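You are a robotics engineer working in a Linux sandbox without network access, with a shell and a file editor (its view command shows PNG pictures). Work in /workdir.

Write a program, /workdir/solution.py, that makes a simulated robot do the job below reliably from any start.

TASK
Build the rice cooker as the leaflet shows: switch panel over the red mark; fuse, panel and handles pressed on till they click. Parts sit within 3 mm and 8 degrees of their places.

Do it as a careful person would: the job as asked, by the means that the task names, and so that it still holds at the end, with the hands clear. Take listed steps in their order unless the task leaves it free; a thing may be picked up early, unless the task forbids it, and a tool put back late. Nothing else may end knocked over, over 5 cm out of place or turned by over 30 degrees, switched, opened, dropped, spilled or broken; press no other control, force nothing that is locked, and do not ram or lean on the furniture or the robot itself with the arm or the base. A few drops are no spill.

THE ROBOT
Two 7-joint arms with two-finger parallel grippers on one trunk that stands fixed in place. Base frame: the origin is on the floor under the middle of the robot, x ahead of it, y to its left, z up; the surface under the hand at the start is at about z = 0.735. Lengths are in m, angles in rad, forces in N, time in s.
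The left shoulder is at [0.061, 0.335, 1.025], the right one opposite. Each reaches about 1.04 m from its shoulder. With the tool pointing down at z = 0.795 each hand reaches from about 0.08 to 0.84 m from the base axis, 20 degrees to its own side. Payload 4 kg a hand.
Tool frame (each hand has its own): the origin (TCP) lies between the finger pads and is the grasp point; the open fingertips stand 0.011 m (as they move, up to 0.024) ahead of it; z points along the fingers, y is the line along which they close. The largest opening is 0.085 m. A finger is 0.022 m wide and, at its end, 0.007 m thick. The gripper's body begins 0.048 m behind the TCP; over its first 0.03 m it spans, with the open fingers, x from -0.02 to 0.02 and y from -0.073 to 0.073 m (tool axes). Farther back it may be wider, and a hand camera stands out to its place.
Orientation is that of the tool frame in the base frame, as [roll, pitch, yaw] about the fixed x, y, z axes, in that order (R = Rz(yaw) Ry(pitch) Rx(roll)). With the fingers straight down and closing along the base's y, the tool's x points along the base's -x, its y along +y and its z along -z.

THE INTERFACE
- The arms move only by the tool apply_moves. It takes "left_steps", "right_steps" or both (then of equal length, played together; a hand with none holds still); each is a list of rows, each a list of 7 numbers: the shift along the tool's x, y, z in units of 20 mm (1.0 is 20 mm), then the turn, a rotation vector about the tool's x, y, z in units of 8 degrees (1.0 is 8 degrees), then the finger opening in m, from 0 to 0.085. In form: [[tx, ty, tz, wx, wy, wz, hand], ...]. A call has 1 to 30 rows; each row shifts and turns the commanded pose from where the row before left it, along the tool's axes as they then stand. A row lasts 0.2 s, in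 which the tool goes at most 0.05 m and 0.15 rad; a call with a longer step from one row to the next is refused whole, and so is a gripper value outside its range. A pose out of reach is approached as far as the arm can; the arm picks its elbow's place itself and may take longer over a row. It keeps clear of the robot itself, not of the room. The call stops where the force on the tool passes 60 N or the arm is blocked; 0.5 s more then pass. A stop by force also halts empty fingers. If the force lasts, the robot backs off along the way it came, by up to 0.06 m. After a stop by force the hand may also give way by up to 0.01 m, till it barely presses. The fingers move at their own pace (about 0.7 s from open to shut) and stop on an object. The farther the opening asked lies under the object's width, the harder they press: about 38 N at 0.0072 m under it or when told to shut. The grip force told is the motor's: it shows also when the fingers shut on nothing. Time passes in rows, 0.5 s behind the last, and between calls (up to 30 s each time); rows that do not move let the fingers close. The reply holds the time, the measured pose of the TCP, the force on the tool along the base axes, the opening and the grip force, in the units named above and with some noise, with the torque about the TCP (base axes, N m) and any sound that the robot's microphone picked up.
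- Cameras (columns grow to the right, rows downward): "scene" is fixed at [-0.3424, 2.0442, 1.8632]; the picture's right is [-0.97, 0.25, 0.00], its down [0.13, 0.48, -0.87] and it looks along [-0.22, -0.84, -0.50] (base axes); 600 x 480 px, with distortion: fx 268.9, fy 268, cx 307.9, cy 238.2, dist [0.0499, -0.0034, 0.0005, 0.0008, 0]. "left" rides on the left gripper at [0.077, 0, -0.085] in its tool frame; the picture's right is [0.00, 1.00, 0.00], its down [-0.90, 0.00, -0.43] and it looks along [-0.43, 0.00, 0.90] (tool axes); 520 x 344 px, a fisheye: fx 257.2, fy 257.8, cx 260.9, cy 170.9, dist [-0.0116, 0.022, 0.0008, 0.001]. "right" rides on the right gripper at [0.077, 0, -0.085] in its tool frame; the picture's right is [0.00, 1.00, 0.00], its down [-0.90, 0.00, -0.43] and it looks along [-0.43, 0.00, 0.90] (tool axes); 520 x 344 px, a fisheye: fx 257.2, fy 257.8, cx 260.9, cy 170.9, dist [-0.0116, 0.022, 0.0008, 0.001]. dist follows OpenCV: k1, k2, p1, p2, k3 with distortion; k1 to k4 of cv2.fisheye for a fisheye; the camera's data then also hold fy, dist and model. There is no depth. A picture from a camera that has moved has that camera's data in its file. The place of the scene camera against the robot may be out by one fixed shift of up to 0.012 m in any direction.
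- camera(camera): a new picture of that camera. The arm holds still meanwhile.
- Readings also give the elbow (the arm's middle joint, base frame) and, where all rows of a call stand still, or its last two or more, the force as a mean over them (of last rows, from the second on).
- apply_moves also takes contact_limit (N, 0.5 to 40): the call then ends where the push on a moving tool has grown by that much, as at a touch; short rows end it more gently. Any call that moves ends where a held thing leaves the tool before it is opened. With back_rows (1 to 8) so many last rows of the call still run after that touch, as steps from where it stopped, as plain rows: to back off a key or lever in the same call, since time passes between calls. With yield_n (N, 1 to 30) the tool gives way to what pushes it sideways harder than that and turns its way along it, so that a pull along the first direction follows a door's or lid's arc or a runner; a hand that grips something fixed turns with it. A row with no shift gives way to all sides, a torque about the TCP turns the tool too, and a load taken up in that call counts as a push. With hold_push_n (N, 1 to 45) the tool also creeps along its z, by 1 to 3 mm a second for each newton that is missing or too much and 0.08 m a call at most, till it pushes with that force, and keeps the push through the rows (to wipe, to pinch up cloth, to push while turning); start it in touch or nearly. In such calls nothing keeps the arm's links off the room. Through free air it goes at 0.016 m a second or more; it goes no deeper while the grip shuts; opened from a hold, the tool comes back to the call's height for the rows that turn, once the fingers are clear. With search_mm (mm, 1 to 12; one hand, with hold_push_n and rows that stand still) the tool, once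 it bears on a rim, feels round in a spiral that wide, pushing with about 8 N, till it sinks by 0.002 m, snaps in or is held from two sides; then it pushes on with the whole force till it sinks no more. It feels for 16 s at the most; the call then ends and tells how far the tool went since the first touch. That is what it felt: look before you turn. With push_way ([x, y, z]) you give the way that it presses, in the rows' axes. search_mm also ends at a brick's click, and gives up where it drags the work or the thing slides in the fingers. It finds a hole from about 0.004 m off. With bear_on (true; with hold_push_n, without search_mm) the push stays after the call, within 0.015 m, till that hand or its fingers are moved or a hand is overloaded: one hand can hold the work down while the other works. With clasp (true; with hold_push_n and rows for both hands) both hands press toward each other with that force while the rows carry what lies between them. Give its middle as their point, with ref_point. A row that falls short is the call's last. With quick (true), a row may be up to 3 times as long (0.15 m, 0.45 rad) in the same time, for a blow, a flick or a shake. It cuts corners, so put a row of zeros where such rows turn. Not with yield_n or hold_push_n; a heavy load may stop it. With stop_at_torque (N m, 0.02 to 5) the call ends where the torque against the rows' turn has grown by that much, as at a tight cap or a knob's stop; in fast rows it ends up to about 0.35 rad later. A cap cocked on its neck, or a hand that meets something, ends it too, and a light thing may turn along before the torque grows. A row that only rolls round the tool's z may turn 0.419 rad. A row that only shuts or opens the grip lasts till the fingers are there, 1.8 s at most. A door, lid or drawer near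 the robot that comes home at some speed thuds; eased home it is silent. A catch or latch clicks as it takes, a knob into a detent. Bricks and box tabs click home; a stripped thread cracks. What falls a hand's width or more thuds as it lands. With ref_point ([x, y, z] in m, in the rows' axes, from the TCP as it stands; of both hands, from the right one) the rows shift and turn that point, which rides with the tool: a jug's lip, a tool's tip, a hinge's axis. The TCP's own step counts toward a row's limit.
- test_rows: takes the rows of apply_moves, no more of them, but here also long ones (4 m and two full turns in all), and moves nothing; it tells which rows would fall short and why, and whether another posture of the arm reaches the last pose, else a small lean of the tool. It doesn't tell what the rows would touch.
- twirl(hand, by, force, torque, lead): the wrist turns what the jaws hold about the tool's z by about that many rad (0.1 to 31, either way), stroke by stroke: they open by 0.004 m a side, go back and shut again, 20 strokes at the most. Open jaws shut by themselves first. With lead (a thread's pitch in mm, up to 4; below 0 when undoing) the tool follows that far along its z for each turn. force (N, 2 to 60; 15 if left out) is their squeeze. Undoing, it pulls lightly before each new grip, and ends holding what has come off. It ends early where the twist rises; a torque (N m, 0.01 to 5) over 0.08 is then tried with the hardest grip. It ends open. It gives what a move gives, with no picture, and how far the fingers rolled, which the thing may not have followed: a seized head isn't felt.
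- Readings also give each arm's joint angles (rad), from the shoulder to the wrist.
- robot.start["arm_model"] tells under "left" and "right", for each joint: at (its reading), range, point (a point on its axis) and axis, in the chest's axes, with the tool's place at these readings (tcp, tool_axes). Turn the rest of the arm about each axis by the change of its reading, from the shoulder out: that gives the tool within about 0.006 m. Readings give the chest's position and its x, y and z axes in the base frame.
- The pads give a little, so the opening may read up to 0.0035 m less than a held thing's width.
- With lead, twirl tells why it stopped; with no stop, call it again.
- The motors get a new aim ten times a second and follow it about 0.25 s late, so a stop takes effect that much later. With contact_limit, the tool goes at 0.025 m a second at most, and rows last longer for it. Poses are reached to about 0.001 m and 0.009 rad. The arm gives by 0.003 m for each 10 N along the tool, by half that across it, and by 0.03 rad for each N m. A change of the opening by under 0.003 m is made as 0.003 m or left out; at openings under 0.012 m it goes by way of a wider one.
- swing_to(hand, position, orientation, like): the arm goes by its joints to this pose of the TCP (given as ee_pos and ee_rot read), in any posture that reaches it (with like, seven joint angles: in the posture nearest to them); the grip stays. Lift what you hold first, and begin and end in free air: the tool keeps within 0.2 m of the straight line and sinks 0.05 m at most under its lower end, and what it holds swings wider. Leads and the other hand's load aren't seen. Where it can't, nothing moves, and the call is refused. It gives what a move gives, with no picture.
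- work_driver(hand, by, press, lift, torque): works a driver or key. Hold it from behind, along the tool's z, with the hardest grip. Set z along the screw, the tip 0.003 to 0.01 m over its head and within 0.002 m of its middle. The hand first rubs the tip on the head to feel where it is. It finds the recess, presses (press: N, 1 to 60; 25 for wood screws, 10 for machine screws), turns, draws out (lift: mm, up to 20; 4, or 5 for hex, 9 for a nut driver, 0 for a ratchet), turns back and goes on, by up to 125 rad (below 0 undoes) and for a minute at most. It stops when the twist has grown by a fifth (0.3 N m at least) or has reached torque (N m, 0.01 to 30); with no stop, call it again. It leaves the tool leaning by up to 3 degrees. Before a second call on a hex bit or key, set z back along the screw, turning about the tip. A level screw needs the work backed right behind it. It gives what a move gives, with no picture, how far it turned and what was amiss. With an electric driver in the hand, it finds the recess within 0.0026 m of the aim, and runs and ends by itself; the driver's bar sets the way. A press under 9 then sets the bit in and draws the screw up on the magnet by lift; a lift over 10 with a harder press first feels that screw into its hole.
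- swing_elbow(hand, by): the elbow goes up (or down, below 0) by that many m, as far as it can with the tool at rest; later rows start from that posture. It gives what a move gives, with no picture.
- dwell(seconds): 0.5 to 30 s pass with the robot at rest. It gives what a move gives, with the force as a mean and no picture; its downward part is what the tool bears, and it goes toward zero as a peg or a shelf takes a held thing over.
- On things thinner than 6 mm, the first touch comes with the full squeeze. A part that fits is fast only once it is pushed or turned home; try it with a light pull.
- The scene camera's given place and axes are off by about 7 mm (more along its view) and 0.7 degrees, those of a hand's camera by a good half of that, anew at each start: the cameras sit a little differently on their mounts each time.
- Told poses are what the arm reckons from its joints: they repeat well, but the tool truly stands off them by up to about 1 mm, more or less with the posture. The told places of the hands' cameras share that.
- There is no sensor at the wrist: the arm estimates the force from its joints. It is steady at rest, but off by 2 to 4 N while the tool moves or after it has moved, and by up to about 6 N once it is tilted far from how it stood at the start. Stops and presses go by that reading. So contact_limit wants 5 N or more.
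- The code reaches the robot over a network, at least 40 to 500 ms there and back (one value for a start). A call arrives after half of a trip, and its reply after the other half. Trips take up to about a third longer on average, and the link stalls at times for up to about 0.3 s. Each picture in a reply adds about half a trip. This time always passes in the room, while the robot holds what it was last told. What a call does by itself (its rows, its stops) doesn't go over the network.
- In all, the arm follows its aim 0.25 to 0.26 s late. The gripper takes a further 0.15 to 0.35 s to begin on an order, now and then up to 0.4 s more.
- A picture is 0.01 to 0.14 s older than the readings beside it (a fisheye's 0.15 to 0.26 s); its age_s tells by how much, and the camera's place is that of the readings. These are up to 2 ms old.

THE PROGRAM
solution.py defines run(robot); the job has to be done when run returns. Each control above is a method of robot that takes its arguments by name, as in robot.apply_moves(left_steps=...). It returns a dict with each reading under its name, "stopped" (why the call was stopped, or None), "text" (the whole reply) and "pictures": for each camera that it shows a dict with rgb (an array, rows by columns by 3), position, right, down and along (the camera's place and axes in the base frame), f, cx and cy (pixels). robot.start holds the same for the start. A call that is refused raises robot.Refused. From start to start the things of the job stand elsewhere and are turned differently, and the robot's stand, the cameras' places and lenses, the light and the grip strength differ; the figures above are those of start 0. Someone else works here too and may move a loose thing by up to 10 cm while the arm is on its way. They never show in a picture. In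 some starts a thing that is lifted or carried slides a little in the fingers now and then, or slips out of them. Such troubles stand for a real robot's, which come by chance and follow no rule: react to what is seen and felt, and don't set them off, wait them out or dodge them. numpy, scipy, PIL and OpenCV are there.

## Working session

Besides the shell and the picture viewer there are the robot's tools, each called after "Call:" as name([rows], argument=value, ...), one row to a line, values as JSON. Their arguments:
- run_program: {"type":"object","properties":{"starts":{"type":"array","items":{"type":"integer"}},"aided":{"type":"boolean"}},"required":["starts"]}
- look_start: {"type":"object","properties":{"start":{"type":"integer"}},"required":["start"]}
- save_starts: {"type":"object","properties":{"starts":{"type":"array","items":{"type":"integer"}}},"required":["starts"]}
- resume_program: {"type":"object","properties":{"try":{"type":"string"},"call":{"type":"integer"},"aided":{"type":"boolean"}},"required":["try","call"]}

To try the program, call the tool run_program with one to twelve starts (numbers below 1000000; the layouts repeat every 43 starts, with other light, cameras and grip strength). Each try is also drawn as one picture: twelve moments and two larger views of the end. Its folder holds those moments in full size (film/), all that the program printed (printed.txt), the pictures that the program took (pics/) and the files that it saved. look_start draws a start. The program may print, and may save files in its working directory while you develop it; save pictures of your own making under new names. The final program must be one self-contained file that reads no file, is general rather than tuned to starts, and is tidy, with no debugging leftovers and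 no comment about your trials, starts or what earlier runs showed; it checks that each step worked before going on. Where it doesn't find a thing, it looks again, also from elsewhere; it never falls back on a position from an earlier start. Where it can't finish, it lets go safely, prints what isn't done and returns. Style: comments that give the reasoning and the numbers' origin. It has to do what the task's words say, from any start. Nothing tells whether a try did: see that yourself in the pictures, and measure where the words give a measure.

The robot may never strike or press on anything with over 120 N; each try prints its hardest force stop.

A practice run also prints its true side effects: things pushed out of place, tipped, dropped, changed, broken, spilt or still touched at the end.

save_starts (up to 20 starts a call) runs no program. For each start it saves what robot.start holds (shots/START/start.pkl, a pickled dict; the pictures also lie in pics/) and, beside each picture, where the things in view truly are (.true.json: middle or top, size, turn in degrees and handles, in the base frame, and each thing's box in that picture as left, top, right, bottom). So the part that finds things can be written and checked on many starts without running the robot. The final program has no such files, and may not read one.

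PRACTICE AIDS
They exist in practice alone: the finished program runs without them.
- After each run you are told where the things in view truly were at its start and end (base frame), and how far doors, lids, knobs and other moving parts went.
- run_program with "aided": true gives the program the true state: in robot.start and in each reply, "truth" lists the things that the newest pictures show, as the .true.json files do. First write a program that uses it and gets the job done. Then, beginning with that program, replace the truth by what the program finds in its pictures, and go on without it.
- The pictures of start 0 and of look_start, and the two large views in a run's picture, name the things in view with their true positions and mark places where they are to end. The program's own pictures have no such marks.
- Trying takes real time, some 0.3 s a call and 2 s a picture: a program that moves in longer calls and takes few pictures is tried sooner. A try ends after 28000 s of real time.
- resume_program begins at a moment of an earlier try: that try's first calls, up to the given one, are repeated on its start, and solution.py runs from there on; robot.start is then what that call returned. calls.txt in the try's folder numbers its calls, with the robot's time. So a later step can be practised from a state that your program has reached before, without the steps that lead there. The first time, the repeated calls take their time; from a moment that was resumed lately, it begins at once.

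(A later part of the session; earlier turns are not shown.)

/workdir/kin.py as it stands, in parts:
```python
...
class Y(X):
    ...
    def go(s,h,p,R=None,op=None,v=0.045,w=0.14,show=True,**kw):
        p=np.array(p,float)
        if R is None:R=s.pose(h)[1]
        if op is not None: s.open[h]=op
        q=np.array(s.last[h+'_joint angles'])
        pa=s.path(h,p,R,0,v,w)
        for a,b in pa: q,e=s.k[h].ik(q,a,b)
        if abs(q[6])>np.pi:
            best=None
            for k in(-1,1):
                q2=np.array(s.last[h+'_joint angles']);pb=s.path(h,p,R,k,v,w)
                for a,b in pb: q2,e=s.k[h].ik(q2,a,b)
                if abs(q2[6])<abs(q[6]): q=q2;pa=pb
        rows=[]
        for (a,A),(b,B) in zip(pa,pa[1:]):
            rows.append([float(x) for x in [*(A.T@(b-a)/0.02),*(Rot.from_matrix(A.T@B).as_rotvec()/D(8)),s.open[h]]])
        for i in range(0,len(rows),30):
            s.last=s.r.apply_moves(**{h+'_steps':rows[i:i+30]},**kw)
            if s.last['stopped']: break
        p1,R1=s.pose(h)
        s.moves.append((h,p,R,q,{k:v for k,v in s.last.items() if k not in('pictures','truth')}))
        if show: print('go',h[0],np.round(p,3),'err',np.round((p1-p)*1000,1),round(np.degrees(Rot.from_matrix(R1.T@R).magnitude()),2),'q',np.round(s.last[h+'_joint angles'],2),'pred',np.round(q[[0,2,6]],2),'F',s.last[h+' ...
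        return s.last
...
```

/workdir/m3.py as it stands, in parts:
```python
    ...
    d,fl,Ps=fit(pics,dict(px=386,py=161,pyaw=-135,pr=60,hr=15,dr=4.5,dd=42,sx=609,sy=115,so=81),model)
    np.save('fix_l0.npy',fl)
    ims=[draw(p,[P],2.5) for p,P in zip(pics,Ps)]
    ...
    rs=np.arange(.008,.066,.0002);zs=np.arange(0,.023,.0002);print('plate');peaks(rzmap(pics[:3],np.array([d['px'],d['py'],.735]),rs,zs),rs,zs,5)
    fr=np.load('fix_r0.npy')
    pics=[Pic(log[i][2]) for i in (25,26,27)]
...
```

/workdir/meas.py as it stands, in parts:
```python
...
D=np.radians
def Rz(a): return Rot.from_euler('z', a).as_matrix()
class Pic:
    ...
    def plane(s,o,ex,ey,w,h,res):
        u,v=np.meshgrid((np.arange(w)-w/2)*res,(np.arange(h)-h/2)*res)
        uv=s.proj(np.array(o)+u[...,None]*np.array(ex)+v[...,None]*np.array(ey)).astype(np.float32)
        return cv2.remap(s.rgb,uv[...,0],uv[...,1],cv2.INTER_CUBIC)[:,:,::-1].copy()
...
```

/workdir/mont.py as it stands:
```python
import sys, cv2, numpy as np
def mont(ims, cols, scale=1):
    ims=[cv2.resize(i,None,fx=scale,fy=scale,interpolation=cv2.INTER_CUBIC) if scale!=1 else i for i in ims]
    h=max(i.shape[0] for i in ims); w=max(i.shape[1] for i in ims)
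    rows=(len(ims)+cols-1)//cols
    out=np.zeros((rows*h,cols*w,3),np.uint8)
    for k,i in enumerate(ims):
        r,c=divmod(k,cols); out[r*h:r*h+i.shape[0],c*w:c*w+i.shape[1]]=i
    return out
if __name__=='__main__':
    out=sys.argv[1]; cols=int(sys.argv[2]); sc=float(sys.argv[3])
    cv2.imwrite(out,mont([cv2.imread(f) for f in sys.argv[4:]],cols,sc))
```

Call:
run_program(starts=[0], aided=true)

```text
start 0: the program ran to its end; ended at 61 s after 44 calls; force stops 0; side effects: none; picture: runs/007_start0/film.png
truly, at the start (base frame, m): rice cooker base middle [0.624, -0.098, 0.748], turned -98.0 degrees; ceramic post middle [0.381, 0.036, 0.746], turned 8.0 degrees; ceramic post middle [0.437, 0.021, 0.746], turned 138.0 degrees; ceramic post middle [0.517, -0.238, 0.746], turned 51.0 degrees; switch arm middle [0.391, -0.163, 0.739], turned -162.0 degrees; sensor spring middle [0.651, -0.224, 0.741], turned 68.0 degrees; heating plate middle [0.386, 0.161, 0.745], turned -135.0 degrees; pot sensor middle [0.754, -0.191, 0.743], turned -153.0 degrees; rice cooker shell middle [0.608, 0.115, 0.785], turned -89.0 degrees; inner pot middle [0.715, -0.36, 0.78], turned -90.0 degrees; rice cooker lid middle [0.464, -0.358, 0.756], turned -97.0 degrees; thermal fuse middle [0.753, -0.069, 0.741], turned 67.0 degrees; switch panel middle [0.482, -0.07, 0.743], turned -115.0 degrees; side handle middle [0.373, -0.073, 0.744], turned -145.0 degrees; side handle middle [0.595, -0.263, 0.744], turned -42.0 degrees; steel thumb nut middle [0.535, 0.313, 0.741], turned -90.0 degrees
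truly, at the end (base frame, m): rice cooker base middle [0.624, -0.098, 0.748], turned -98.0 degrees; ceramic post middle [0.381, 0.036, 0.746], turned 8.0 degrees; ceramic post middle [0.437, 0.021, 0.746], turned 138.0 degrees; ceramic post middle [0.517, -0.238, 0.746], turned 51.0 degrees; switch arm middle [0.391, -0.163, 0.739], turned -162.0 degrees; sensor spring middle [0.651, -0.224, 0.741], turned 68.0 degrees; heating plate middle [0.386, 0.161, 0.745], turned -135.0 degrees; pot sensor middle [0.754, -0.191, 0.743], turned -153.0 degrees; rice cooker shell middle [0.608, 0.115, 0.785], turned -89.0 degrees; inner pot middle [0.715, -0.36, 0.78], turned -90.0 degrees; rice cooker lid middle [0.464, -0.358, 0.756], turned -97.0 degrees; thermal fuse middle [0.753, -0.069, 0.741], turned 67.0 degrees; switch panel middle [0.482, -0.07, 0.743], turned -115.0 degrees; side handle middle [0.373, -0.073, 0.744], turned -145.0 degrees; side handle middle [0.595, -0.263, 0.744], turned -42.0 degrees; steel thumb nut middle [0.535, 0.313, 0.741], turned -90.0 degrees
-0.] [-0.9, -0.3, -0.3]
   dw 12.4 [0.1 0.4 0.1] [-0.  2.  0.] [-0.8, 0.2, 0.3]
mv[-30, 0, 0]/1+0 13.5 [0.7 1.2 0.1] [-2.  4.  2.] [-2.1, -2.5, 0.8]
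   dw 14.8 [0.3 1.  0. ] [0. 0. 0.] [-0.6, -1.1, 0.7]
mv[0, 30, 0]/1+0 16.0 [-0.3  0.5  0.5] [3. 2. 0.] [-0.5, -0.8, 0.0]
   dw 17.4 [-0.3  0.2  0.2] [ 2. -0. -0.] [-1.2, -1.2, 0.7]
mv[0, -30, 0]/1+0 18.6 [-0.5  0.5  0.4] [ 2. -0. -0.] [-2.4, -1.5, 0.8]
   dw 19.9 [-0.4  0.5 -0.1] [ 3.  0. -0.] [-2.3, -1.1, 0.7]
mv[0, 0, 0]/1+0 20.9 [-0.5  0.5  0. ] [ 2. -0. -0.] [-2.3, -1.1, 0.6]
   dw 22.2 [-0.5  0.5  0. ] [ 2. -0. -0.] [-2.3, -1.1, 0.7]
mv[0.3, 0, 0]/1+0 23.2 [-0.7  0.5  0. ] [ 2. -0. -0.] [-2.3, -1.1, 0.7]
   dw 24.6 [-0.8  0.5  0. ] [ 2. -0. -0.] [-2.3, -1.1, 0.6]
mv[0.3, 0, 0]/1+0 25.6 [ 0.4  0.1 -0.3] [ 3.  0. -0.] [-0.8, 0.2, -0.6]
   dw 26.9 [ 0.3  0.1 -0.2] [ 2. -0. -0.] [-0.7, 0.3, -0.6]
mv[0, 0.3, 0]/1+0 27.9 [ 0.3 -0.2 -0.2] [ 2. -0. -0.] [-0.7, 0.3, -0.6]
   dw 29.2 [ 0.4 -0.1 -0.2] [ 2. -0. -0.] [-0.7, 0.3, -0.6]
mv[0, 0.3, 0]/1+0 30.2 [-0.3  0.6 -0.1] [ 2. -0. -0.] [0.0, -0.1, -0.2]
   dw 31.5 [-0.2  0.5 -0.1] [ 2. -0. -0.] [0.0, -0.1, -0.2]
mv[0, 0, 0.3]/1+0 32.6 [-0.2  0.5 -0.4] [ 2. -0. -0.] [0.0, -0.1, -0.2]
   dw 33.9 [-0.2  0.5 -0.4] [ 2. -0. -0.] [0.0, -0.1, -0.2]
mv[0, 0, 0]/1+0 34.9 [-0.2  0.5 -0.4] [ 2. -0. -0.] [0.0, -0.1, -0.2]
   dw 36.2 [-0.2  0.5 -0.4] [ 2. -0. -0.] [0.0, -0.1, -0.2]
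mv[0, 0, 10]/5+2 38.4 [-0.2  0.   0.1] [ 2. -0. -0.] [0.0, -1.4, 1.1]
   dw 39.8 [-0.2 -0.1  0. ] [ 2. -0. -0.] [0.0, -1.4, 1.0]
mv[0, 0, -10]/5+2 42.0 [-0.  -0.1  0.6] [ 3.  0. -0.] [-0.1, -0.4, -1.9]
   dw 43.3 [-0.1  0.   0.7] [ 2. -0. -0.] [-0.1, -0.4, -1.9]
mv[0, 0, 10]/5+2 45.7 [-0.3 -0.2  0. ] [ 2. -0. -0.] [0.1, -1.1, 0.8]
   dw 47.0 [-0.3 -0.2 -0.2] [ 2. -0. -0.] [0.1, -1.1, 0.7]
mv[0, 0, -10]/5+2 49.4 [-0.3 -0.1  0. ] [ 3.  0. -0.] [-0.4, -0.8, -1.2]
   dw 50.8 [-0.3 -0.1  0.2] [ 2. -0. -0.] [-0.4, -0.9, -1.2]
mv[0, 0, 10]/1+0{'contact_limit': 6} 52.0 [0.2 0.4 0.8] [ 2. -0. -0.] [-1.0, -0.7, 1.2]
   dw 53.3 [0.  0.2 0.2] [ 3.  0. -0.] [-0.8, -0.8, 1.3]
mv[0, 0, -10]/1+0{'contact_limit': 6} 54.5 [ 0.2  0.5 -0.1] [3. 2. 0.] [-1.3, -1.5, -0.8]
   dw 55.8 [0.2 0.5 0.3] [ 2. -0. -0.] [-1.3, -1.4, -0.7]
mv[0, 0, 10]/1+0{'contact_limit': 6} 57.0 [-0.2  0.3  0.8] [ 2. -0. -0.] [0.6, 0.4, 0.4]
   dw 58.3 [-0.2 -0.1  0.2] [ 3.  0. -0.] [0.6, 0.4, 0.4]
mv[0, 0, -10]/1+0{'contact_limit': 6} 59.6 [ 0.1  0.2 -0.2] [3. 2. 0.] [-0.6, -1.3, -1.3]
   dw 60.9 [-0.1  0.5  0.5] [ 2. -0. -0.] [-0.7, -1.3, -1.3]
```

```bash
cd /workdir; head -16 runs/007_start0/printed.txt | cut -c1-100
```

```text
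go r [ 0.55 -0.2   0.9 ] err [ 0.7  0.1 -0.1] 0.34 q [ 0.46  0.61  0.33  1.52 -0.21  1.05 -1.3 ] pre
mv[0, 0, 20]/1+0 6.4 [-0.   0.   0.7] [-2.  0. -0.] [-2.4, -1.3, 1.3]
   dw 7.7 [-0.1  0.1  0.3] [0. 0. 0.] [-2.0, -1.3, 1.3]
mv[0, 0, -20]/1+0 8.7 [-0.1  0.6  0.1] [-0.  2.  0.] [-1.3, -0.8, -0.4]
   dw 10.0 [-0.1  0.5  0.1] [0. 0. 0.] [-1.5, -1.0, -0.3]
mv[30, 0, 0]/1+0 11.1 [-0.5  0.2  0.1] [-2. -2. -0.] [-0.9, -0.3, -0.3]
   dw 12.4 [0.1 0.4 0.1] [-0.  2.  0.] [-0.8, 0.2, 0.3]
mv[-30, 0, 0]/1+0 13.5 [0.7 1.2 0.1] [-2.  4.  2.] [-2.1, -2.5, 0.8]
   dw 14.8 [0.3 1.  0. ] [0. 0. 0.] [-0.6, -1.1, 0.7]
mv[0, 30, 0]/1+0 16.0 [-0.3  0.5  0.5] [3. 2. 0.] [-0.5, -0.8, 0.0]
   dw 17.4 [-0.3  0.2  0.2] [ 2. -0. -0.] [-1.2, -1.2, 0.7]
mv[0, -30, 0]/1+0 18.6 [-0.5  0.5  0.4] [ 2. -0. -0.] [-2.4, -1.5, 0.8]
   dw 19.9 [-0.4  0.5 -0.1] [ 3.  0. -0.] [-2.3, -1.1, 0.7]
mv[0, 0, 0]/1+0 20.9 [-0.5  0.5  0. ] [ 2. -0. -0.] [-2.3, -1.1, 0.6]
   dw 22.2 [-0.5  0.5  0. ] [ 2. -0. -0.] [-2.3, -1.1, 0.7]
mv[0.3, 0, 0]/1+0 23.2 [-0.7  0.5  0. ] [ 2. -0. -0.] [-2.3, -1.1, 0.7]
```

```bash
cd /workdir; cat > m4.py <<'E'
from meas import *
log,mv=pickle.load(open('runs/006_start0/log.pkl','rb'))
fr=np.load('fix_r0.npy');fl=np.load('fix_l0.npy')
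ims=[]
for i in(0,1):
    p=Pic(log[i][2],fr);d=log[i][3];t=np.array(d['left_ee_pos'])
    im=p.plane(t+[0,0,.1],[1,0,0],[0,0,-1],600,700,0.0004)
    im=(255*(im/255.)**.6).astype(np.uint8)
    for k in range(-10,11,2): cv2.line(im,(300+k*25,0),(300+k*25,700),(0,255,0) if k else (0,0,255),1);cv2.putText(im,str(k*10),(302+k*25,12),0,.4,(255,0,0))
    for k in range(-2,24,2): cv2.line(im,(0,600-k*25),(600,600-k*25),(0,255,0) if k else (0,0,255),1);cv2.putText(im,str(k*10),(0,598-k*25),0,.4,(255,0,0))
    ims.append(im)
cv2.imwrite('v/a.png',mont(ims,2))
ims=[]
for s in (0,4,8,14,12,11):
    d=pickle.load(open(f'shots/{s}/start.pkl','rb'))
    A=[Pic(d['pictures'][h]).plane([.62,-.13,.735],[0,-1,0],[-1,0,0],550,400,.002) for h in('left','right')]
    im=A[0].copy();im[:,275:]=A[1][:,275:]
    for k in range(-6,5): 
        u=int(275+(-.13-k*.1)/.002);cv2.line(im,(u,0),(u,400),(0,255,0),1);cv2.putText(im,str(k),(u+2,395),0,.4,(255,0,0))
    for k in range(3,11):
        v=int(200+(.62-k*.1)/.002);cv2.line(im,(0,v),(550,v),(0,255,0),1);cv2.putText(im,str(k),(0,v-2),0,.4,(255,0,0))
    ims.append(im)
cv2.imwrite('v/b.png',mont(ims,3))
E
python3 m4.py
```

```text
(no output)
```

View /workdir/v/a.png

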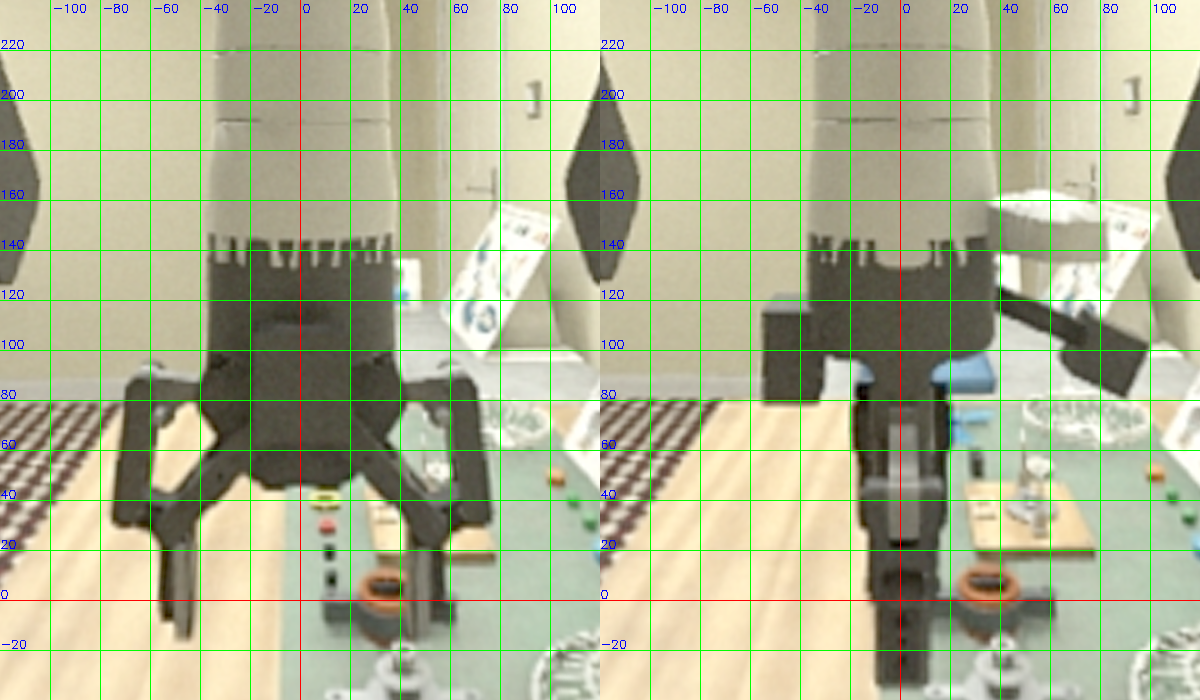

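View /workdir/v/b.png

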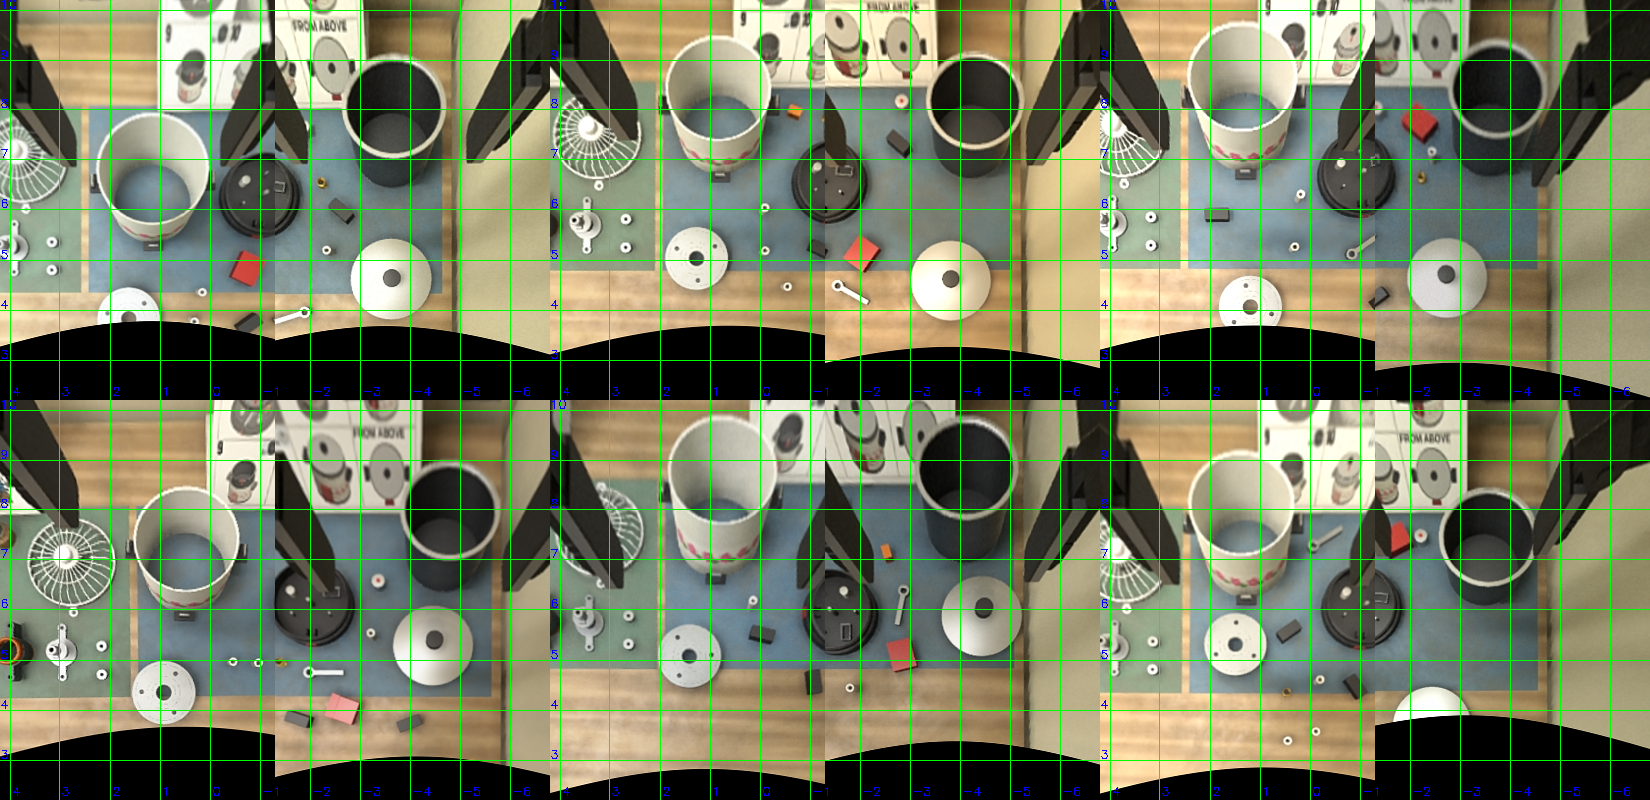

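```bash
cd /workdir; cat > m5.py <<'E'
from meas import *
from m3 import fit,cat
l5,_=pickle.load(open('runs/005_start0/log.pkl','rb'));l6,_=pickle.load(open('runs/006_start0/log.pkl','rb'))
fl=np.load('fix_l0.npy')
def grid(p,C,R,sy,z,y0):
    # top view of plane z, local frame
    im=p.plane(C+R@[0,y0,z],R[:,0],-R[:,1],300,300,0.0002)
    im=(255*(im/255.)**.7).astype(np.uint8)
    for k in range(-2,3): cv2.line(im,(150+k*50,0),(150+k*50,300),(0,255,0),1);cv2.line(im,(0,150+k*50),(300,150+k*50),(0,255,0),1)
    return im
C=np.array([.6170,.1149,.735]);R=Rz(D(-89))
ims=[]
for z in(.008,.012,.020,.024):
    ims+=[grid(Pic(l[2],fl),C,R,1,z,-.09) for l in(l5[30],l5[31],l5[35],l6[2],l6[3])]
cv2.imwrite('v/a.png',mont(ims,5))
ims=[];R=Rz(D(-89-90))
for z in(.068,.072,.080,.084):
    ims+=[grid(Pic(l[2],fl),C+([.006,-.001,0] if k>2 else 0),R,1,z,-.09) for k,l in enumerate((l5[32],l5[33],l5[34],l6[5],l6[6]))]
cv2.imwrite('v/b.png',mont(ims,5))
E
python3 m5.py
```

```text
(no output)
```

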